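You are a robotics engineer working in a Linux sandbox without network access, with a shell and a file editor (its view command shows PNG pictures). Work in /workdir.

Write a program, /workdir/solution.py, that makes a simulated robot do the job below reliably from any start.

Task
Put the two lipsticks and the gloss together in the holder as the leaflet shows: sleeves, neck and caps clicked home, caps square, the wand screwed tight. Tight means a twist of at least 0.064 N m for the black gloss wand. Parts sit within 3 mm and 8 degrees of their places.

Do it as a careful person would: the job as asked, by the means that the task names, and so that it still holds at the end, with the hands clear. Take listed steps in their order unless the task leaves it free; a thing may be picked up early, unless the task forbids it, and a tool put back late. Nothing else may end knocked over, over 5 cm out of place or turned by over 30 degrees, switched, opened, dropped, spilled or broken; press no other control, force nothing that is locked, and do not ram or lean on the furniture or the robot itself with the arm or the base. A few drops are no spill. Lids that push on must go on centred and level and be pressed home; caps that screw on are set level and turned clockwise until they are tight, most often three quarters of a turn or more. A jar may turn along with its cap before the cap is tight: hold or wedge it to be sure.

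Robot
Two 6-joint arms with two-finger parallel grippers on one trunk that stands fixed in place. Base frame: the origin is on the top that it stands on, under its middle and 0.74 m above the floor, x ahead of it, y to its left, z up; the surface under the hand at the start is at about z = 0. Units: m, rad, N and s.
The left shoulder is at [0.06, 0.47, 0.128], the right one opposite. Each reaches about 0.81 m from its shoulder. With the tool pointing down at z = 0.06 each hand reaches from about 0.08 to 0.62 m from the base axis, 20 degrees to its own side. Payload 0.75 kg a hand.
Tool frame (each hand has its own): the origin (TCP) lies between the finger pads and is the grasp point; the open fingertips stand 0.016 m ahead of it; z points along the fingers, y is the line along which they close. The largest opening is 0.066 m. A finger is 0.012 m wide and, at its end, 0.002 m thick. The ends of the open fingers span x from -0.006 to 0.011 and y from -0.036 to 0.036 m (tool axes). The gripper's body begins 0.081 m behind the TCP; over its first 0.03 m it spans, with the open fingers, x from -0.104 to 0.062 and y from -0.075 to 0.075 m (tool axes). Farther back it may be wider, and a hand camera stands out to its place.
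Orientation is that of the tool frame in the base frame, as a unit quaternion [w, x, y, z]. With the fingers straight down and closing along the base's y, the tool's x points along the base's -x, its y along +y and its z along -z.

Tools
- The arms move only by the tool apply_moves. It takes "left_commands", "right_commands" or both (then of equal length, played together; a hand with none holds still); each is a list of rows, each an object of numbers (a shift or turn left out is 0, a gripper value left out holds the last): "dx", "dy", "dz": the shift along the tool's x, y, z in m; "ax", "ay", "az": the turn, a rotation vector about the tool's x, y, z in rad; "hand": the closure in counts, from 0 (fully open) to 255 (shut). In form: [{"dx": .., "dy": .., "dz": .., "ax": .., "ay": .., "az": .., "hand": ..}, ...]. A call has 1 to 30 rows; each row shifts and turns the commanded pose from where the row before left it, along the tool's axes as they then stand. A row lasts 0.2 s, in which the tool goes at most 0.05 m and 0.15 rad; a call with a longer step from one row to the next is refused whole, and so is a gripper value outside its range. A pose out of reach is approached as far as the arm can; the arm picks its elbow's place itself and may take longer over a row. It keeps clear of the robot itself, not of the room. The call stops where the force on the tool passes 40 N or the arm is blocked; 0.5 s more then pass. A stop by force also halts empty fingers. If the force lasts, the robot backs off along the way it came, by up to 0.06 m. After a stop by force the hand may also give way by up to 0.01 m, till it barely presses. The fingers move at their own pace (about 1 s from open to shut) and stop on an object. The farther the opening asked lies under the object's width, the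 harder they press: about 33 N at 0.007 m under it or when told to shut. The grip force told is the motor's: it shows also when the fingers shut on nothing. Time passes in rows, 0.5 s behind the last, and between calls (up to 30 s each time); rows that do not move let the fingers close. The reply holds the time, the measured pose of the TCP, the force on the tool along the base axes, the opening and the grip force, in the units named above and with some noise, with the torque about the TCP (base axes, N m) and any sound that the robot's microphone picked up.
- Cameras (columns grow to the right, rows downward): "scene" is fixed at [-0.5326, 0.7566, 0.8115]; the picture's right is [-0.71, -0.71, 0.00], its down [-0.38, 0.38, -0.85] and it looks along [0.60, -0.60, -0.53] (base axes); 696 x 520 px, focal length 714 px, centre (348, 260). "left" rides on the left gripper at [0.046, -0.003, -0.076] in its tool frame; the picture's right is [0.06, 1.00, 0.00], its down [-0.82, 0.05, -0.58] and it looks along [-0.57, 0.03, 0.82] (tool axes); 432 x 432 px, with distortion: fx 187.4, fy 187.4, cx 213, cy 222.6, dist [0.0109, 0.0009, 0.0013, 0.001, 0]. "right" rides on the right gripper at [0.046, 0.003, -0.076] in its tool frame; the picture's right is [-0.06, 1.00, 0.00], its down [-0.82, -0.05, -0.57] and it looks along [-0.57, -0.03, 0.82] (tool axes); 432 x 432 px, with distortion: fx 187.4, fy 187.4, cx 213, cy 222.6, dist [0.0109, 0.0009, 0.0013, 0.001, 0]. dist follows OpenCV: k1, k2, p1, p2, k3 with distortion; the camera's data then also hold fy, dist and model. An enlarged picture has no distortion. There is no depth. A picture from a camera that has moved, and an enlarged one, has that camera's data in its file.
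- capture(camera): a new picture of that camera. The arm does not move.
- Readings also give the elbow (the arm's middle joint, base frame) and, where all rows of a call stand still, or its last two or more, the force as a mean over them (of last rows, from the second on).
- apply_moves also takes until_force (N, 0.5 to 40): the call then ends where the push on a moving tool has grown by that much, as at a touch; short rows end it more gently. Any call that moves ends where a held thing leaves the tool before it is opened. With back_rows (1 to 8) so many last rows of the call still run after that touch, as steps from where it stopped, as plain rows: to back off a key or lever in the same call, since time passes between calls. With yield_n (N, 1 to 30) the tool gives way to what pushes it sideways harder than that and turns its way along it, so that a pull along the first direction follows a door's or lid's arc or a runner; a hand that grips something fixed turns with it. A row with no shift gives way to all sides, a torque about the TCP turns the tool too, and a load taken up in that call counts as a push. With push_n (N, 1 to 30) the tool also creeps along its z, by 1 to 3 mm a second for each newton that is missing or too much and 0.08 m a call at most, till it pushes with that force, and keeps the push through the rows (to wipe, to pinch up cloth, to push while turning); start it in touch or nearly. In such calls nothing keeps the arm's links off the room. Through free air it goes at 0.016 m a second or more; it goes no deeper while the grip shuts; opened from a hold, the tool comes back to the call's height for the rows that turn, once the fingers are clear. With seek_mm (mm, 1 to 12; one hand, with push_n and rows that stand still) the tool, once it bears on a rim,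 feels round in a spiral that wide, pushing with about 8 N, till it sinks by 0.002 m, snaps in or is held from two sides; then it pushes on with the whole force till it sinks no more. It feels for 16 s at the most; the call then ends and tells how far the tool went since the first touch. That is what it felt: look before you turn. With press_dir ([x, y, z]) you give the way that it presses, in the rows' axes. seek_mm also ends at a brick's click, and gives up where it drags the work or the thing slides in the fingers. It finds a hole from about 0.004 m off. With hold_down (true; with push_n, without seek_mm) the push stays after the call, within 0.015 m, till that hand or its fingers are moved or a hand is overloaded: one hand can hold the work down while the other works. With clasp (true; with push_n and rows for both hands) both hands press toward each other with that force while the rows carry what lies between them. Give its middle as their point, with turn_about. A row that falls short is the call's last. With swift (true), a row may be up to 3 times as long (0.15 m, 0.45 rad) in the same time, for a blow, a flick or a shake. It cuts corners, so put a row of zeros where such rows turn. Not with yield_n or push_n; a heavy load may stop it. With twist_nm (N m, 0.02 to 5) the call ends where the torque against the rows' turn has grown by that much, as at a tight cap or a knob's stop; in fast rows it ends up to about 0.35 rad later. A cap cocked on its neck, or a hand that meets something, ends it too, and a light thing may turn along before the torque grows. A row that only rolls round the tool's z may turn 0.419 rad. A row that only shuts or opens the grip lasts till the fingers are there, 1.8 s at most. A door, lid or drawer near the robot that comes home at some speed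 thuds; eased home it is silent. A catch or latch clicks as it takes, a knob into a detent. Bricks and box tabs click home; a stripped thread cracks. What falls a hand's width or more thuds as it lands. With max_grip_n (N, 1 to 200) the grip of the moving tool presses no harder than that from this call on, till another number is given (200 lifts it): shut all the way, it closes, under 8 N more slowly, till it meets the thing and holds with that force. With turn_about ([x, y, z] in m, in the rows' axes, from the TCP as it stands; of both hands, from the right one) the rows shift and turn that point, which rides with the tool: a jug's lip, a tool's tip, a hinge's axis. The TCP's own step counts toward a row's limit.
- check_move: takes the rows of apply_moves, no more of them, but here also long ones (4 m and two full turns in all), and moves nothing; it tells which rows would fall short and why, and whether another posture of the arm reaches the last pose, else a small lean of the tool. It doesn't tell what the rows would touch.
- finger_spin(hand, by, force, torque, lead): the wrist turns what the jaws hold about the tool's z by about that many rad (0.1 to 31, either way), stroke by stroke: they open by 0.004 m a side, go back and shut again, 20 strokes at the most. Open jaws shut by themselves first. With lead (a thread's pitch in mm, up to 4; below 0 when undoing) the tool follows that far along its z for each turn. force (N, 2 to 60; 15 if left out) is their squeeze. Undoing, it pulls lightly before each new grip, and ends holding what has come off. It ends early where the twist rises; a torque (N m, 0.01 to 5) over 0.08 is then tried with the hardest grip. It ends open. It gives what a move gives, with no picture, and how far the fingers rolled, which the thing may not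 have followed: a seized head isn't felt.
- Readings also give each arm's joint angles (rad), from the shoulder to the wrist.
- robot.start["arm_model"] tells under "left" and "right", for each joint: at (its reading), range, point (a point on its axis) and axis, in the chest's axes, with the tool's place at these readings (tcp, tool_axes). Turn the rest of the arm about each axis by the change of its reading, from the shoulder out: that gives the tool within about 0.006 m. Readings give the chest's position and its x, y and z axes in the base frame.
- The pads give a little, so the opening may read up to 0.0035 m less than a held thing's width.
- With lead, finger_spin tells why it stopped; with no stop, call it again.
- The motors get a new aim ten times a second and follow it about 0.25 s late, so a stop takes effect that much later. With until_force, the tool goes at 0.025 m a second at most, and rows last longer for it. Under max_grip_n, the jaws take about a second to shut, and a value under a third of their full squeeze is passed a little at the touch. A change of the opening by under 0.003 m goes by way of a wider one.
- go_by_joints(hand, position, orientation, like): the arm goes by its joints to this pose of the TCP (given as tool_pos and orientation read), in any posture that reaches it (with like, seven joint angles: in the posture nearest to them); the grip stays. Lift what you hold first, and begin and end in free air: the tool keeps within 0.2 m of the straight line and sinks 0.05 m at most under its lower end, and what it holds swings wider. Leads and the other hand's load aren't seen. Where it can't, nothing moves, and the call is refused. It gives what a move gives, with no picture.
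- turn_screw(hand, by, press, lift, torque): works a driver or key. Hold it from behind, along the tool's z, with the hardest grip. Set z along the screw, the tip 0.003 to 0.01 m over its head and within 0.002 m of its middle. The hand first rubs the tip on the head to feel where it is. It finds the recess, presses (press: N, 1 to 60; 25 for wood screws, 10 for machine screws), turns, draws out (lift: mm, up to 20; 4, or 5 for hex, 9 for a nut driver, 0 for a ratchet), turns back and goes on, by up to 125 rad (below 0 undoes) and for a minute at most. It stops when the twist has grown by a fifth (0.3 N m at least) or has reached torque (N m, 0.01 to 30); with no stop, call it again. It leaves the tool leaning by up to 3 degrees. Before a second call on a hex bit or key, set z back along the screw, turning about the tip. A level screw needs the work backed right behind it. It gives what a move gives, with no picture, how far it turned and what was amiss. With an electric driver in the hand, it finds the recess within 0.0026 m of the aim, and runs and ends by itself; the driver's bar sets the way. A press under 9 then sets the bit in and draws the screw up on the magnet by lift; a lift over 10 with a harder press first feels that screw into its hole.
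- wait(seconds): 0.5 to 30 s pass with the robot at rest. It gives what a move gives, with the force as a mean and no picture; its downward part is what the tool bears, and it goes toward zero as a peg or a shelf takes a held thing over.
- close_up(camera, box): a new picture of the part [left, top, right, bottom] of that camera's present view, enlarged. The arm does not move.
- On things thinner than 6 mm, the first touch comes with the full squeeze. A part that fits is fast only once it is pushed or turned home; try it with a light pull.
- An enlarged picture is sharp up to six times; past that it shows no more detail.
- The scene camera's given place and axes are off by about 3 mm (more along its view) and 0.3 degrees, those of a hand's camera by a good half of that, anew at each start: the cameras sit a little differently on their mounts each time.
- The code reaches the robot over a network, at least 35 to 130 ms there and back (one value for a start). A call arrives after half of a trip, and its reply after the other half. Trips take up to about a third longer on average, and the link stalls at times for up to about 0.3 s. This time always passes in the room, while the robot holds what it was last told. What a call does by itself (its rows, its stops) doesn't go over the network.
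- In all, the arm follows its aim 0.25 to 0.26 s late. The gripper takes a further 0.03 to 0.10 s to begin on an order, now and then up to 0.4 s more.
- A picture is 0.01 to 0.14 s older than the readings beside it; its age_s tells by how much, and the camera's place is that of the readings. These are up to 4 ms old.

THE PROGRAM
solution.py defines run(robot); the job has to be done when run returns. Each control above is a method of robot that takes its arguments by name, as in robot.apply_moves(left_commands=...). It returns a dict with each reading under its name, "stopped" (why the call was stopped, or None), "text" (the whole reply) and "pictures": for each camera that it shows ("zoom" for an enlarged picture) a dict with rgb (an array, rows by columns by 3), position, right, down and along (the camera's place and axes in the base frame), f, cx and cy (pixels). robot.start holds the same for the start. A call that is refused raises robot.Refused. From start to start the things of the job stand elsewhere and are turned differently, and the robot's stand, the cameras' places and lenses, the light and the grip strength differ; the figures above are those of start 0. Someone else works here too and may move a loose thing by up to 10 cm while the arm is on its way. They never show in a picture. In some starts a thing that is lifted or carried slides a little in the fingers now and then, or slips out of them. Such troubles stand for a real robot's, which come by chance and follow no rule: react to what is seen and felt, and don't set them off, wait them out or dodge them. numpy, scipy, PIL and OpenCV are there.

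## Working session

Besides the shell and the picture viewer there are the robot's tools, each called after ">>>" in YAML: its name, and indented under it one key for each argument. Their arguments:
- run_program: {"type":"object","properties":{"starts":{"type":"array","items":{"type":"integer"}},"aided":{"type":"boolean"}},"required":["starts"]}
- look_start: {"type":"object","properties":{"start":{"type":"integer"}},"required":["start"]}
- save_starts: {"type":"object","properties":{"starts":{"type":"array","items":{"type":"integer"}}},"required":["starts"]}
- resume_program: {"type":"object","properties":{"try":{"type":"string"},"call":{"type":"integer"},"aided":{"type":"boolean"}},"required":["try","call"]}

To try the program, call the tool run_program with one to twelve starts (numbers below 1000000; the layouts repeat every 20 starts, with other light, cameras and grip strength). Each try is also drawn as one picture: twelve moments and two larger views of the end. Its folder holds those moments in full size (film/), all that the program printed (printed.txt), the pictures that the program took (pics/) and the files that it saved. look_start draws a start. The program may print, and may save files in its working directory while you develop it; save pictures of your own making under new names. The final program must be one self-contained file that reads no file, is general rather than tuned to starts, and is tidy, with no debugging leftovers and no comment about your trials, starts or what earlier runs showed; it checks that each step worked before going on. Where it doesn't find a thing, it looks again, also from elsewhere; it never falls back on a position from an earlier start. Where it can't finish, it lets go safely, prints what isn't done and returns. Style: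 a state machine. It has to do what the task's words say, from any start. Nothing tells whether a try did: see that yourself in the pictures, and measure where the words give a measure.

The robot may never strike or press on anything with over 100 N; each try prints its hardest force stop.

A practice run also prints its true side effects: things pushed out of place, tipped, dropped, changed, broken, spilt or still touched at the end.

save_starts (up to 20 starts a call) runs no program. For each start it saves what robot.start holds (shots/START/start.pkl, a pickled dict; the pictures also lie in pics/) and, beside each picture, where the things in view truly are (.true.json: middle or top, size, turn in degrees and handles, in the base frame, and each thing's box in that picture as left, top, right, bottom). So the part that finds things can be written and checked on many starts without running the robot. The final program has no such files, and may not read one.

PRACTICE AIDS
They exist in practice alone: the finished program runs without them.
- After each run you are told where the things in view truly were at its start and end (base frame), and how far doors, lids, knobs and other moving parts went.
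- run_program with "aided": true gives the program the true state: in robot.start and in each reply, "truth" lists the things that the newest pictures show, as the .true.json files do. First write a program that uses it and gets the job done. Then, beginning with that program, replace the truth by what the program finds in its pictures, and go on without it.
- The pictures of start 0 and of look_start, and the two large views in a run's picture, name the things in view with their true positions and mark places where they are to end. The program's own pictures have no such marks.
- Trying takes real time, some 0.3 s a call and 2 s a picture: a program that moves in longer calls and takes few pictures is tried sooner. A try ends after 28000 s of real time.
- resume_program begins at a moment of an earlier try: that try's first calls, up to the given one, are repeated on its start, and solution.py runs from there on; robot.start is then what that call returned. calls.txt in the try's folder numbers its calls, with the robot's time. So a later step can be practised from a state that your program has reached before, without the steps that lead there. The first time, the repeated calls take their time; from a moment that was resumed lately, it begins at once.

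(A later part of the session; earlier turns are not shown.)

```bash
cd /workdir; cat src/a_geometry.py src/b_shapes.py
```

```text
"""Puts the two lipsticks and the gloss together in their holder.

The hands' cameras calibrate both arms against the work board and find the parts by fitting
models of them to edges and colours. A state machine then takes the parts in the leaflet's order:
it looks, plans a grasp, picks, stands a part up or passes it on where needed, inserts it and
checks the result.
"""
import copy
import itertools
import re
from collections import Counter
from dataclasses import dataclass, field
from functools import cached_property

import cv2
import numpy as np
from scipy import ndimage
from scipy.spatial.transform import Rotation

MM = 1e-3
DEG = np.pi / 180
UP = np.array([0.0, 0.0, 1.0])


# ---------------------------------------------------------------------------- poses

def dot(a, b):
    return np.einsum("...i,...i", a, b)


def unit(v):
    return v / np.sqrt(dot(v, v) + 1e-24)[..., None]


def turn(vector):
    """The rotation matrix of a rotation vector."""
    return cv2.Rodrigues(np.asarray(vector, float))[0]


def turn_vector(R):
    return Rotation.from_matrix(R).as_rotvec()


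def about_axis(angle, first, second):
    R = np.tile(np.eye(3), np.shape(angle) + (1, 1))
    R[..., first, first] = R[..., second, second] = np.cos(angle)
    R[..., second, first] = np.sin(angle)
    R[..., first, second] = -R[..., second, first]
    return R


def about_z(angle):
    return about_axis(angle, 0, 1)


def about_y(angle):
    return about_axis(angle, 2, 0)


def pose(position=(0, 0, 0), R=np.eye(3)):
    """A pose, or a stack of them."""
    T = np.tile(np.eye(4), np.broadcast_shapes(np.shape(position)[:-1], R.shape[:-2]) + (1, 1))
    T[..., :3, 3], T[..., :3, :3] = position, R
    return T


def inverse(T):
    return np.linalg.inv(T)


def carry(T, points):
    return (np.reshape(points, (-1, 3)) @ T[:3, :3].T + T[:3, 3]).reshape(np.shape(points))


def carry_each(poses, points):
    """The points under each of a stack of poses."""
    return points @ poses[:, :3, :3].transpose(0, 2, 1) + poses[:, None, :3, 3]


def nudged(T, step):
    """The pose shifted and turned along its own axes by six numbers."""
    return T @ pose(step[:3], turn(step[3:6]))


def shifted(T, shift):
    return pose(T[:3, 3] + shift, T[:3, :3])


def between(A, B, share):
    swing = turn_vector(A[:3, :3].T @ B[:3, :3])
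    return pose(A[:3, 3] + share * (B[:3, 3] - A[:3, 3]), A[:3, :3] @ turn(share * swing))


def flat_pose(x, y, yaw):
    return pose((x, y, 0), about_z(yaw))


def distance(A, B):
    return np.linalg.norm(A[:3, 3] - B[:3, 3])


def angle_between(a, b):
    return np.arccos(np.clip(a @ b, -1, 1))


def wrapped(angle, period=2 * np.pi):
    return (angle + period / 2) % period - period / 2


def tool_axes(heading, tilt=0.0):
    """Fingers down, the camera looking along the heading; a tilt swings the fingers that way."""
    return about_z(heading) @ about_y(np.pi - tilt)


# ---------------------------------------------------------------------------- arm geometry

UPPER_ARM, FOREARM, HAND_LENGTH, ELBOW_CRANK = 0.3059, 0.3, 0.1998, 0.196
JOINT_LOW = np.array([-2.0, -1.6, 0.5, -2.4, 0.3, -2.9])
JOINT_HIGH = np.array([2.6, 1.15, 2.9, 2.4, 2.12, 2.9])


class Linkage:
    """Waist, shoulder, elbow, forearm roll, wrist pitch and wrist roll of one arm."""

    def __init__(self, shoulder):
        self.shoulder = np.asarray(shoulder)
        self.sense = -np.sign(shoulder[1])

    def links(self, q):
        """The elbow, the wrist, the forearm's axes and the tool's axes, for joint angles or a stack of them."""
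        q = np.moveaxis(q, -1, 0)
        waist = about_z(self.sense * q[0])
        forearm = waist @ about_y(q[1] + q[2])
        elbow = self.shoulder + UPPER_ARM * (waist @ about_y(q[1] + ELBOW_CRANK))[..., 2]
        tool = forearm @ about_z(self.sense * q[3]) @ about_y(q[4]) @ about_z(self.sense * q[5])
        return elbow, elbow + FOREARM * forearm[..., 2], forearm, tool

    def tool(self, q):
        _, wrist, _, axes = self.links(q)
        return pose(wrist + HAND_LENGTH * axes[..., 2], axes)

    def joints(self, T):
        """The joint angles for a tool pose or a stack of them; out of reach, those of the stretched arm."""
        x, y, z = np.moveaxis(T[..., :3, 3] - HAND_LENGTH * T[..., :3, 2] - self.shoulder, -1, 0)
        span, azimuth, lean = np.sqrt(x * x + y * y + z * z), np.arctan2(y, x), np.arctan2(np.hypot(x, y), z)
        excess = UPPER_ARM ** 2 - FOREARM ** 2
        upper = lean - np.arccos(np.clip((span ** 2 + excess) / (2 * UPPER_ARM * span), -1, 1)) - ELBOW_CRANK
        fore = lean + np.arccos(np.clip((span ** 2 - excess) / (2 * FOREARM * span), -1, 1))
        M = about_y(-fore) @ about_z(-azimuth) @ T[..., :3, :3]
        return np.stack([self.sense * azimuth, upper, fore - upper,
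                         self.sense * np.arctan2(M[..., 1, 2], M[..., 0, 2]), np.arccos(np.clip(M[..., 2, 2], -1, 1)),
                         self.sense * np.arctan2(M[..., 2, 1], -M[..., 2, 0])], -1)

    def torques(self, q, point, force):
        """The joint torques that a force at a point of the hand makes."""
        elbow, wrist, forearm, tool = self.links(q)
        pitch_axis = (forearm @ about_z(self.sense * q[3]))[:, 1]
        axes = np.array([self.sense * UP, forearm[:, 1], forearm[:, 1],
                         self.sense * forearm[:, 2], pitch_axis, self.sense * tool[:, 2]])
        origins = np.array([self.shoulder, self.shoulder, elbow, wrist, wrist, wrist])
        return (np.cross(point - origins, force) * axes).sum(1)

    def weight(self, q):
        """The joint torques of the arm's own weight."""
        elbow, wrist, forearm, tool = self.links(q)
        outward = np.cross(forearm[:, 1], UP)
        load = self.torques(q, wrist + tool @ (-0.01, 0, 0.075), -8.8 * UP)
        load[1:3] += 1.0 * forearm[:, 2] @ outward
        load[1] += 11.6 * (elbow - self.shoulder) @ outward
        return load


# ---------------------------------------------------------------------------- shapes

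GREEN_INSIDE, GREEN_OUTSIDE, PAPER_INSIDE = (-1, 1, 0), (1, -1, 0), (-0.6, 0, 1)
BRIGHT_INSIDE, DARK_INSIDE, RED_INSIDE = (0.3, 0.1, 0.2), (-0.2, -0.2, -0.2), (1, -0.5, -0.5)


def rectangle_edges(x, y, z, size_x, size_y, step, corner, contrast):
    """Rows of point, tangent and contrast round a level rectangle; lengths in mm."""
    rows = []
    for nx, ny in ((1, 0), (0, 1), (-1, 0), (0, -1)):
        half = (size_y if nx else size_x) / 2 - corner
        for s in np.linspace(-half, half, max(2, int(2 * half / step) + 1)):
            point = (x + nx * size_x / 2 - ny * s, y + ny * size_y / 2 + nx * s, z)
            rows.append([*np.multiply(point, MM), -ny, nx, 0, *contrast])
    return rows


def circle_edges(x, y, z, radius, contrast):
    return [[(x + radius * np.cos(a)) * MM, (y + radius * np.sin(a)) * MM, z * MM,
             -np.sin(a), np.cos(a), 0, *contrast] for a in np.arange(12) * np.pi / 6]


class Drawing:
    """Fixed edges with a known change of colour across them; the first rows are the bold ones."""

    def __init__(self, bold, fine=()):
        self.rows = np.array([*bold, *fine], float)
        self.bold = len(bold)

    def edges(self, eye, coarse):
        rows = self.rows[:self.bold] if coarse else self.rows
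        return rows[:, :3], rows[:, 3:6], rows[:, 6:]


def block(x, y, top, size_x, size_y):
    """A box that stands on the table, as its pose and half sizes; lengths in mm."""
    return pose(np.array([x, y, top / 2]) * MM), np.array([size_x, size_y, top]) * MM / 2


BOX_CORNERS = np.array(list(itertools.product((-1, 1), repeat=3)))
BOARD_TOP, HOLDER_TOP = 8 * MM, 30 * MM
BOARD_SLAB = block(0, 0, 8, 240, 540)
BOARD_BLOCKS = [block(0, 182, 24, 34, 116), block(-75, -182, 24, 34, 116), block(5, -152, 24, 30, 30),
                block(80, -215, 70, 28, 28)]
BOARD = Drawing(
    rectangle_edges(0, 0, 7.2, 240, 539.8, 10, 15, GREEN_INSIDE)
    + rectangle_edges(0, 182, 24, 34.1, 116, 6, 4, BRIGHT_INSIDE)
    + rectangle_edges(-75, -182, 24, 34.1, 116, 6, 4, BRIGHT_INSIDE)
    + rectangle_edges(5, -152, 24, 30.1, 30.1, 6, 4, BRIGHT_INSIDE),
    [row for x, y, radius in ((0, 153, 8.45), (0, 211, 8.45), (-75, -153, 6.6), (-75, -211, 6.6), (5, -152, 6.6))
     for row in circle_edges(x, y, 24, radius, DARK_INSIDE)])

HOLDER_ON_BOARD = np.array([-10 * MM, 0, 0])
HOLDER_BLOCK = block(0, 0, 30, 70, 184)
HOLDER_LABELS = pose(np.array([-25, 0, 30]) * MM), np.array([7, 83, 0]) * MM
POCKET_PITCH = 58
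HOLDER = Drawing(
    rectangle_edges(0, 0, 30, 70, 184.2, 4, 4, GREEN_OUTSIDE),
    [row for k, mouth in ((1, 24.1), (0, 24.1), (-1, 21.3))
     for row in rectangle_edges(0, k * POCKET_PITCH, 30, mouth, mouth, 5, 4, DARK_INSIDE)
     + rectangle_edges(-25, k * POCKET_PITCH, 30, 13.2, 47.4, 3, 2, RED_INSIDE)])

LEAFLET_WIDTH, LEAFLET_HEIGHT, LEAFLET_LEAN = 420 * MM, 265 * MM, 0.51
LEAFLET_SLOPE = np.array([LEAFLET_LEAN, 0, 1])
LEAFLET = Drawing(
    [[2 * MM, y, 2 * MM, 0, -1, 0, *PAPER_INSIDE] for y in np.linspace(-0.2, 0.2, 41)]
    + [[*(z * LEAFLET_SLOPE + (0, side * LEAFLET_WIDTH / 2, 0)), *(-side * unit(LEAFLET_SLOPE)), *PAPER_INSIDE]
       for z in np.linspace(0.006, 0.06, 10) for side in (1, -1)])

FINGER_TIP = np.array([3.6, 0, 16]) * MM
FULL_OPENING = 66 * MM


def finger_section(back, opening):
    """The corners of the +y finger's section, that many mm behind its tip: outer, then inner."""
    near, far = 8.5 + 0.2 * back, -1.3 - 0.36 * back
    inner, outer = 0.1 * back, min(2.25 + 0.44 * back, 25)
    corners = np.array([[near, outer], [far, outer], [far, inner], [near, inner]])
    return np.c_[corners, np.full(4, 16 - back)] * MM + (0, opening / 2, 0)


def finger_drawing(opening):
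    """The fingertips' outline as the hand's own camera sees it."""
    tip, root = finger_section(0, opening), finger_section(24, opening)
    rows = []
    for start, end, count in ((root[0], tip[0], 10), (tip[3], tip[2], 5), (tip[2], root[2], 10)):
        for share in np.linspace(0.15, 0.85, count):
            point, tangent = start + share * (end - start), unit(end - start)
            rows.append([*point, *tangent, *DARK_INSIDE])
            rows.append([*point * (1, -1, 1), *tangent * (-1, 1, -1), *DARK_INSIDE])
    return Drawing(rows)
```

```bash
cd /workdir; cat src/b_solids.py src/c_vision.py src/d_calibration.py
```

```text
class Solid:
    """A part's shape: sections (bottom, top, width) along z from its foot, in mm, square or round.

    bores are the widths and heights of its openings, slant is the slope of a cut top,
    ridges are the heights of a thread's turns, and lying are the tilts at which it rests on its side.
    """

    def __init__(self, sections, square=False, bores=(), slant=0.0, ridges=(), lying=(90,)):
        self.sections = np.array(sections, float) * MM
        self.square, self.slant, self.rests = square, slant, np.array([0, 180, *lying]) * DEG
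        self.length, self.width = self.sections[:, 1].max(), self.sections[:, 2].max()
        rows = [[*(self.sections[-1, 2] / 2 * out + z * MM * UP), *np.cross(UP, out), *out, *out, 3 * MM, 0.5]
                for z in ridges for out in compass(12)]
        self.texture, flanks = len(rows), []
        for bottom, top, width in self.sections:
            rows += (self.box_rows if square else self.rim_rows)(bottom, top, width / 2)
            heights, step = spaced(bottom, top - slant * width / 2, 5 * MM)
            flanks += [(z, width / 2, side, step) for z in heights for side in (1, -1) if not square]
        self.bores = np.reshape(bores, (-1, 2)) * MM
        for width, z in self.bores:
            radius, facing = width / 2, UP if z > 0 else -UP
            rows += [[*(radius * out + z * UP), *np.cross(UP, out), *facing, *facing, radius * np.pi / 6, 2.2]
                     for out in compass(12)]
        self.rows, self.flanks = np.array(rows), np.array(flanks).reshape(-1, 4)
        self.skin, self.hull = self.surface(4 * MM), self.surface(12 * MM)
        self.core = np.array([0.3 * width * out + z * UP for bottom, top, width in self.sections if width > 8 * MM
                              for z in spaced(bottom, top - slant * width / 2, 12 * MM)[0] for out in compass(4)])
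        self.middle = (self.core[0, 2] + self.core[-1, 2]) / 2 * UP

    @staticmethod
    def box_rows(bottom, top, half):
        """Rows of point, tangent, both faces' normals, length and weight as an inner edge."""
        rows = []
        for out in compass(4):
            along = np.cross(UP, out)
            places, step = spaced(-half + MM, half - MM, 5 * MM)
            rows += [[*((half - EDGE_ROUNDING) * out + s * along + (z - EDGE_ROUNDING * facing) * UP), *along, *out,
                      *(facing * UP), step, 0.4] for s in places for z, facing in ((bottom, -1), (top, 1))]
            heights, step = spaced(bottom + MM, top - MM, 6 * MM)
            rows += [[*((half - EDGE_ROUNDING) * (out + along) + z * UP), *UP, *out, *along, step, 0.3] for z in heights]
        return rows

    def rim_rows(self, bottom, top, radius):
        rows = []
        for out in compass(12):
            along = np.cross(UP, out)
            rows.append([*(radius * out + bottom * UP), *along, *out, *-UP, radius * np.pi / 6, 0.5])
            rows.append([*(radius * out + (top + self.slant * radius * (out[0] - 1)) * UP),
                         *unit(along + self.slant * along[0] * UP), *out, *unit(UP - (self.slant, 0, 0)),
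                         radius * np.pi / 6, 0.5])
        return rows

    def above(self, height):
        """The same solid, showing only above that height on its axis."""
        upper = copy.copy(self)
        upper.rows, upper.core = self.rows[self.rows[:, 2] > height], self.core[self.core[:, 2] > height]
        upper.flanks = self.flanks[self.flanks[:, 0] > height]
        return upper

    def outline(self, eyes):
        """For eyes in the part's frame: the edges' points, tangents and seen lengths, and which are outline."""
        count = len(eyes)
        sight = unit(eyes[:, None] - self.rows[:, :3])
        first, second = dot(sight, self.rows[:, 6:9]), dot(sight, self.rows[:, 9:12])
        inner = np.minimum(first, second) > 0
        weights = np.clip(8 * np.maximum(first, second), 0, 1) * np.where(inner, self.rows[:, 13], 1)
        weights *= self.rows[:, 12] * np.sqrt(1.0001 - dot(sight, self.rows[:, 3:6]) ** 2)
        points, tangents = (np.broadcast_to(self.rows[:, k:k + 3], sight.shape) for k in (0, 3))
        if not self.square:
            z, radius, side, step = self.flanks.T
            reach = np.maximum(np.hypot(eyes[:, :1], eyes[:, 1:2]), radius)
            bearing = np.arctan2(eyes[:, 1:2], eyes[:, :1]) + side * np.arccos(radius / reach)
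            flank = np.stack([radius * np.cos(bearing), radius * np.sin(bearing), np.tile(z, (count, 1))], 2)
            points = np.concatenate([points, flank], 1)
            tangents = np.concatenate([tangents, np.broadcast_to(UP, flank.shape)], 1)
            weights = np.c_[weights, step * (reach - radius) / np.hypot(reach, eyes[:, 2:] - z)]
            inner = np.c_[inner, np.zeros(flank.shape[:2], bool)]
        if len(self.sections) > 1:
            ray = eyes[:, None] - points
            for bottom, top, width in self.sections:
                for level in (bottom, top):
                    share = (level - points[..., 2]) / (ray[..., 2] + 1e-9)
                    x, y = (points[..., k] + share * ray[..., k] for k in (0, 1))
                    weights *= (share < 1e-4) | (x * x + y * y > (width / 2 - 0.4 * MM) ** 2)
        return points, tangents, weights, ~inner

    def edges(self, eye, coarse):
        points, tangents, weights, outer = (a[0] for a in self.outline(eye[None]))
        seen = (weights > 0.7 * MM) & (outer | (not coarse))
        seen[:self.texture] = False
        return points[seen], tangents[seen], None

    def surface(self, step):
        """Points all over the surface, about that far apart."""
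        points = []
        for bottom, top, width in self.sections:
            ring = compass(8 * int(np.pi * width / step / 8 + 1)) * width / 2
            if self.square:
                ring *= width / 2 / np.abs(ring).max(1, keepdims=True)
            tops = top + self.slant * (ring[:, :1] - width / 2)
            points += [ring + (bottom + share * (tops - bottom)) * UP
                       for share in np.linspace(0, 1, int((top - bottom) / step) + 2)]
            points += [ring[::2] / 2 + z * UP for z in (bottom, top - self.slant * width / 2)]
        return np.vstack(points)

    def clearance(self, points):
        """How far points in the part's frame lie outside it."""
        side = np.abs(points[..., :2]).max(-1) if self.square else np.linalg.norm(points[..., :2], axis=-1)
        gaps = []
        for bottom, top, width in self.sections:
            a, b = side - width / 2, np.abs(points[..., 2] - (bottom + top) / 2) - (top - bottom) / 2
            gaps.append(np.hypot(np.maximum(a, 0), np.maximum(b, 0)) + np.minimum(np.maximum(a, b), 0))
        return np.min(gaps, 0)


def spaced(low, high, step):
    """The middles of equal pieces of a range, and their length."""
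    count = max(2, round((high - low) / step))
    return low + (np.arange(count) + 0.5) * (high - low) / count, (high - low) / count


def compass(count):
    angles = np.arange(count) * 2 * np.pi / count
    return np.stack([np.cos(angles), np.sin(angles), np.zeros(count)], 1)


EDGE_ROUNDING = 0.2 * MM
CASE = Solid([(0, 24, 22)], square=True, bores=[(16.4, 24)])
TUBE = Solid([(0, 66, 19)], square=True, bores=[(12.9, 66)])
SLEEVE = Solid([(0, 48, 15.7)], bores=[(13.5, 48)])
BULLET = Solid([(0, 36, 11.8)], slant=0.62)
CAP = Solid([(0, 51, 22)], square=True, bores=[(17.5, 0)])
NECK = Solid([(0, 8, 12), (8, 12, 18), (12, 22, 12.4)], bores=[(7, 0), (9.9, 22)], ridges=(15, 17.5, 20),
             lying=[105])
WAND = Solid([(0, 10, 5), (10, 54, 3.4), (54, 88, 19)], lying=(83, 90))


# ---------------------------------------------------------------------------- pictures

HUES = {  # lines through log(red / green), log(green / blue), once the board's green is at BOARD_HUE
    "ground": [(-0.2, 0.1), (0.12, 0.24), (0.19, 0.37)],
    "plain": [(0.0, 0.02), (0.04, 0.08)],
    "petal": [(0.22, 0.03), (0.42, 0.0), (0.62, -0.1)],
    "garnet": [(0.72, 0.02), (0.9, -0.13), (1.8, -0.45)],
    "coral": [(0.42, 0.32), (0.62, 0.5), (0.95, 1.0)],
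    "gold": [(0.0, 0.55), (0.3, 0.65), (0.42, 1.4)],
}
BOARD_HUE = np.array(HUES["ground"][0])
HUE_ORIGIN, HUE_STEP = -0.6, 0.02


def hue_tables():
    """For each named colour, how likely it is over a grid of hues."""
    grid = HUE_ORIGIN + HUE_STEP * np.stack(np.meshgrid(np.arange(120), np.arange(120)), -1)
    nearness = {}
    for name, line in HUES.items():
        points = np.vstack([np.linspace(a, b, 25) for a, b in itertools.pairwise(line)])
        gap = np.linalg.norm(grid[:, :, None] - points, axis=3).min(2)
        nearness[name] = (0.04 ** 2 + gap ** 2) ** -2
    return {name: (value / sum(nearness.values())).astype(np.float32) for name, value in nearness.items()}


HUE_TABLES = hue_tables()


class View:
    """A picture without distortion, with the pose of its camera."""

    def __init__(self, picture):
        self.focal = picture["f"]
        self.centre = np.array([picture["cx"], picture["cy"]]) - 0.5
        self.rgb = picture["rgb"]
        if picture.get("dist") is not None:
            lens = np.array([[self.focal, 0, self.centre[0]], [0, picture["fy"], self.centre[1]], [0, 0, 1]])
            ideal = np.diag([self.focal, self.focal, 1.0])
            ideal[:2, 2] = self.centre
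            self.rgb = cv2.undistort(self.rgb, lens, np.asarray(picture["dist"]), None, ideal)
        u, _, vt = np.linalg.svd(np.stack([picture["right"], picture["down"], picture["along"]], 1))
        self.pose = pose(picture["position"], u @ vt)
        self.size = np.array(self.rgb.shape[1::-1])
        self.image = cv2.GaussianBlur(self.rgb.astype(np.float32) / 128, (0, 0), 0.6)
        self.hidden = np.zeros(self.rgb.shape[:2], np.uint8)
        self.cast = np.zeros(2)
        self.tints = {}

    def tint(self, colour):
        """How likely each pixel has a named colour."""
        if colour == "black" and colour not in self.tints:
            self.tints[colour] = self.tint("plain") * np.clip(3 - 4 * self.image.mean(2), 0, 1)
        if colour not in self.tints:
            self.tints[colour] = sample(HUE_TABLES[colour], (hues_of(self.image) - self.cast - HUE_ORIGIN) / HUE_STEP)
        return self.tints[colour]

    @cached_property
    def grain(self):
        return grain_of(self.image)

    def from_frame(self, T):
        """The same view, with its pose told in the frame that has the pose T."""
        view = copy.copy(self)
        view.pose = inverse(T) @ self.pose
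        return view

    def reduced(self, point, pixel):
        """The same view, with pixels of at least that size at a point."""
        scale = min(1, np.linalg.norm(self.pose[:3, 3] - point) / self.focal / pixel)
        view = copy.copy(self)
        view.image, view.hidden = (cv2.resize(layer, None, fx=scale, fy=scale, interpolation=cv2.INTER_AREA)
                                   for layer in (self.image, self.hidden))
        view.focal, view.centre, view.size = self.focal * scale, (self.centre + 0.5) * scale - 0.5, self.size * scale
        view.grain, view.tints = grain_of(view.image), {}
        return view

    def pixels(self, points):
        """Where points in the camera's frame show."""
        scale = self.focal / np.maximum(points[..., 2], 1e-3)
        return np.stack([self.centre[k] + scale * points[..., k] for k in (0, 1)], -1)

    def project(self, points):
        return self.pixels(carry(inverse(self.pose), points))

    def ray(self, pixel):
        return self.pose[:3, :3] @ np.append((pixel - self.centre) / self.focal, 1)

    def on_level(self, pixel, height):
        ray = self.ray(pixel)
        return self.pose[:3, 3] + ray * (height - self.pose[2, 3]) / min(ray[2], -1e-3)

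    def shows(self, pixels, border=2):
        wide, high = ((pixels[..., k] >= border) & (pixels[..., k] < self.size[k] - 1 - border) for k in (0, 1))
        return wide & high & (sample(self.hidden, pixels, cv2.INTER_NEAREST) == 0)

    def cover(self, mask, corners):
        """Marks the pixels of a convex body."""
        seen = carry(inverse(self.pose), corners)
        seen = seen[seen[:, 2] > 0.02]
        if len(seen) > 2:
            cv2.fillConvexPoly(mask, cv2.convexHull(np.clip(self.pixels(seen), -8000, 8000).astype(np.int32)), 1)

    def hide(self, bodies, margin):
        """Marks the pixels of convex bodies as hidden, and widens all that is hidden by so many pixels."""
        for corners in bodies:
            self.cover(self.hidden, corners)
        self.hidden = cv2.dilate(self.hidden, cv2.getStructuringElement(cv2.MORPH_ELLIPSE, (2 * margin + 1,) * 2))

    def hide_fingers(self, camera_in_tool, opening, margin, bodies=()):
        """Marks the pixels of the hand's own fingers, and of other bodies, as hidden."""
        self.hidden[:] = 0
        to_camera = inverse(camera_in_tool)
        finger = np.vstack([finger_section(back, opening) for back in (0, 30, 52, 66)])
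        root = np.array([[x, opening / 2 / MM + y, z] for x, z in ((33, -42), (33, -60), (-25, -70))
                         for y in (6, 60)]) * MM
        for points, mirror in itertools.product((finger, root), (1, -1)):
            seen = carry(to_camera, points * (1, mirror, 1))
            corners = np.clip(self.pixels(seen), -8000, 8000).astype(np.int32)
            cv2.fillConvexPoly(self.hidden, cv2.convexHull(corners), 1)
        self.hide(bodies, int(margin * self.focal / 0.1 + 1.5))


def hues_of(image):
    return -np.diff(np.log(image + 0.04), axis=-1)


def grain_of(image, blur=1.4):
    """The edges' strength, up to 1, as a vector at twice the angle of their normal."""
    image = np.sqrt(cv2.GaussianBlur(image, (0, 0), 0.5) + 0.03)
    x, y = cv2.Sobel(image, -1, 1, 0) / 8, cv2.Sobel(image, -1, 0, 1) / 8
    xx, yy, xy = dot(x, x), dot(y, y), dot(x, y)
    strength = xx + yy + 0.012 ** 2
    return cv2.GaussianBlur(np.dstack([(xx - yy) / strength, 2 * xy / strength]), (0, 0), blur)


def sample(image, pixels, method=cv2.INTER_LINEAR):
    """The image's values at an array of pixels."""
    flat = np.asarray(pixels, np.float32).reshape(-1, 2)
    grid = np.resize(flat, (len(flat) // 1024 + 1, 1024, 2)) if len(flat) else np.zeros((1, 1, 2), np.float32)
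    values = cv2.remap(image, grid, None, method, borderMode=cv2.BORDER_REPLICATE)
    return values.reshape(-1, *image.shape[2:])[:len(flat)].reshape(np.shape(pixels)[:-1] + image.shape[2:])


class Match:
    """The edges of a shape, each tied to the best edge in the picture within reach pixels."""

    def __init__(self, view, shape, T, reach, masked=True):
        self.view = view
        points, tangents, contrast = shape.edges(inverse(T)[:3, 3], reach > 8)
        seen = carry(T, points)
        pixels = view.pixels(seen)
        inside = (seen[:, 2] > 0.03) & ((pixels > 3) & (pixels < view.size - 4)).all(1)
        if masked:
            inside &= view.shows(pixels)
        points, tangents, pixels = points[inside], tangents[inside], pixels[inside]
        along = unit(view.pixels(carry(T, points + MM * tangents)) - pixels)
        normals = np.stack([-along[:, 1], along[:, 0]], 1)
        steps = np.arange(-reach - 1, reach + 1.1, 0.5)
        line = pixels[:, None] + steps[:, None] * normals[:, None]
        profile = sum(sample(view.image, line + k * along[:, None], cv2.INTER_CUBIC) for k in (-1, 0, 1)) / 3
        change = profile[:, :-4] - profile[:, 4:]
        strength = np.linalg.norm(change, axis=2) if contrast is None else (change * contrast[inside, None]).sum(2)
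        peaks = (strength[:, 1:-1] >= strength[:, :-2]) & (strength[:, 1:-1] > strength[:, 2:])
        if masked:
            peaks &= view.shows(line[:, 3:-3])
        merit = peaks * strength[:, 1:-1] * np.exp(-0.5 * (steps[3:-3] / (0.8 * reach)) ** 2)
        best = merit.argmax(1) + 1
        before, peak, after = (strength[np.arange(len(best)), best + k] for k in (-1, 0, 1))
        offset = steps[best + 2] + 0.25 * (before - after) / np.minimum(before - 2 * peak + after, -1e-6)
        found = (merit.max(1) > 0.02) & (peak > 0.04)
        self.expected = len(points)
        self.points, self.normals = points[found], normals[found]
        self.targets = (pixels + offset[:, None] * normals)[found]

    def misses(self, T):
        return ((self.targets - self.view.pixels(carry(T, self.points))) * self.normals).sum(1)

    def agreement(self, T):
        """The share of the expected edges that lie where the pose puts them."""
        return (np.abs(self.misses(T)) < 1.2).sum() / max(self.expected, 20)


def adjust(match, place, x, prior, reaches, noise=1.0):
    """Fits the numbers x so that the poses place(x) put the matched edges where they show.

    match(poses, reach) ties the edges to the picture; prior is the mean and information of x.
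    Returns x, its information and each match's agreement.
    """
    mean, known = prior
    for reach in reaches:
        matches = match(place(x), reach)

        def misses(y):
            return np.concatenate([m.misses(T) for m, T in zip(matches, place(y))])

        miss = misses(x)
        slopes = np.stack([miss - misses(x + 1e-5 * e) for e in np.eye(len(x))], 1) / 1e-5
        step = np.zeros(len(x))
        for scale in (0.6, 0.35, 0.25, 0.25):
            weights = (1 + ((miss - slopes @ step) / (scale * reach)) ** 2) ** -2 / (noise * reach / 3) ** 2
            information = known + slopes.T @ (slopes * weights[:, None])
            step = np.linalg.solve(information, slopes.T @ (weights * miss) + known @ (mean - x))
        x = x + step
    return x, information, [m.agreement(T) for m, T in zip(matches, place(x))]


def about_zero(*doubts):
    """A prior for adjust: numbers near zero, each with its doubt."""
    return np.zeros(len(doubts)), np.diag(np.array(doubts) ** -2.0)


def greenness(view):
    """1 on the board's green, -1 on other colours and 0 where it is too dark or hidden to tell."""
    red, green, blue = np.moveaxis(np.log(view.image + 0.05), 2, 0)
    lit = (view.image.max(2) > 0.42) & (view.hidden == 0)
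    return (np.clip((green - red - 0.07) / 0.04, -1, 1) * lit).astype(np.float32)


def find_board(views):
    """The x, y and yaw at which the board best covers the green in the views."""
    cell = 4 * MM
    grid = np.stack(np.meshgrid(np.arange(-0.1, 0.75, cell), np.arange(-0.6, 0.6, cell), [BOARD_TOP],
                                indexing="ij"), -1)[:, :, 0]
    evidence = np.zeros(grid.shape[:2], np.float32)
    for view in views:
        pixels = view.project(grid)
        evidence += sample(greenness(view), pixels) * view.shows(pixels)
    span = np.arange(-75, 76) * cell
    local = np.stack(np.meshgrid(span[30:-30], span, [0], indexing="ij"), -1)[:, :, 0]
    best = (-np.inf,)
    for yaw in np.arange(-20, 21, 2) * DEG:
        turned = np.abs(local @ about_z(yaw))[..., :2]
        on_board = (turned < BOARD_SLAB[1][:2]).all(-1) & (turned > HOLDER_BLOCK[1][:2]).any(-1)
        scores = cv2.matchTemplate(evidence, on_board.astype(np.float32), cv2.TM_CCORR)
        _, score, _, (column, row) = cv2.minMaxLoc(scores)
        best = max(best, (score, *grid[row + 45, column + 75, :2], yaw))
    return np.array(best[1:])


# ---------------------------------------------------------------------------- calibration

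ARM_DOUBT = np.r_[np.array([1.2, 0.6, 0.8, 2.2, 1.5, 2.2]) * DEG,  # joint offsets
                  np.array([0.08, 0.3, 0.8, 0.8]) * DEG,  # bending per N m, shoulder to wrist
                  [1.6 * MM] * 3, [0.2 * DEG] * 3]  # the camera's seat
VIEW_DOUBT = np.r_[[0.35 * MM] * 3, [0.07 * DEG] * 3]
USUAL_LOAD = np.array([6.0, 3.6, 0, 0])
BOARD_SAMPLES = np.array(list(itertools.product(np.linspace(-0.11, 0.11, 8), np.linspace(-0.26, 0.26, 18), [BOARD_TOP])))


class Calibration:
    """A running estimate of the board's and the holder's places and of both arms' errors."""

    BOARD, HOLDER = np.arange(3), np.arange(3, 6)
    ARMS = {"left": np.arange(6, 22), "right": np.arange(22, 38)}

    def __init__(self):
        self.x = np.zeros(38)
        self.covariance = np.diag(np.r_[np.ones(6), ARM_DOUBT, ARM_DOUBT] ** 2)
        self.greens = {name: [] for name in self.ARMS}

    @property
    def board(self):
        return flat_pose(*self.x[self.BOARD])

    @property
    def holder(self):
        return flat_pose(*self.x[self.HOLDER])

    def errors(self, arm):
        return self.x[self.ARMS[arm.name]]

    def place_board(self, place):
        """Starts anew from a rough place of the board, with the holder on it."""
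        self.x[self.BOARD] = place
        self.x[self.HOLDER] = *carry(self.board, HOLDER_ON_BOARD)[:2], place[2]
        self.covariance[:6] = self.covariance[:, :6] = 0
        self.loosen(10 * MM)

    def loosen(self, shift):
        """Allows for a move of the board by about that much."""
        doubt = np.diag([shift, shift, shift / 0.25]) ** 2
        self.covariance[:6, :6] += np.kron([[1, 1], [1, 1.001]], doubt)

    @staticmethod
    def true_tool(arm, q, errors):
        bending = np.r_[0, errors[6:10] * (arm.linkage.weight(q)[1:5] - USUAL_LOAD), 0]
        return arm.linkage.tool(q + errors[:6] + bending)

    def update(self, arm, view, q, bodies):
        """Learns from a picture taken at the joint readings q and sets the view's pose.

        Returns how well the board's and the holder's edges agree with the picture.
        """
        used = np.r_[self.BOARD, self.HOLDER, self.ARMS[arm.name]]
        mean = np.r_[self.x[used], np.zeros(6)]
        doubt = self.covariance[np.ix_(used, used)]
        known = np.diag(np.r_[np.zeros(len(used)), VIEW_DOUBT ** -2])
        known[:-6, :-6] = np.linalg.inv(doubt)
        shapes = (BOARD, HOLDER, finger_drawing(arm.opening))

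        def camera(x):
            return nudged(self.true_tool(arm, q, x[6:22]) @ nudged(arm.mount, x[16:22]), x[22:])

        def place(x):
            seen = inverse(camera(x))
            return seen @ flat_pose(*x[:3]), seen @ flat_pose(*x[3:6]), inverse(nudged(arm.mount, x[16:22]))

        def match(poses, reach):
            return [Match(view, BOARD, poses[0], reach), Match(view, HOLDER, poses[1], reach),
                    Match(view, shapes[2], poses[2], min(reach, 8), masked=False)]

        def middle(x):
            return view.pixels(carry(place(x)[1], HOLDER_TOP * UP))

        slopes = np.stack([middle(mean + 1e-5 * e) - middle(mean) for e in np.eye(len(mean))], 1) / 1e-5
        spread = np.sqrt(np.trace(slopes @ np.linalg.solve(known, slopes.T)))
        reaches = [r for r in (30, 24, 18, 14, 10) if r < 3 * spread] + [7, 5, 4, 3, 3]
        view.pose = camera(mean)
        view.hide_fingers(nudged(arm.mount, mean[16:22]), arm.opening, 2.5 * MM, bodies)
        x, information, agreement = adjust(match, place, mean, (mean, known), reaches)
        view.pose = camera(x)
        gain = self.covariance[:, used] @ known[:-6, :-6]
        self.x = self.x + gain @ (x - mean)[:-6]
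        self.covariance -= gain @ (doubt - np.linalg.inv(information)[:-6, :-6]) @ gain.T
        view.hide_fingers(nudged(arm.mount, x[16:22]), arm.opening, 0.5 * MM)
        self.balance(view, self.greens[arm.name])
        return agreement

    def balance(self, view, greens):
        """Sets a view's colour cast from the board's green in that camera's pictures so far."""
        pixels = view.project(carry(self.board, BOARD_SAMPLES))
        pixels = pixels[view.shows(pixels) & (sample(greenness(view), pixels) > 0)]
        greens.extend(hues_of(sample(view.image, pixels)))
        if greens:
            view.cast = np.median(greens, 0) - BOARD_HUE
```

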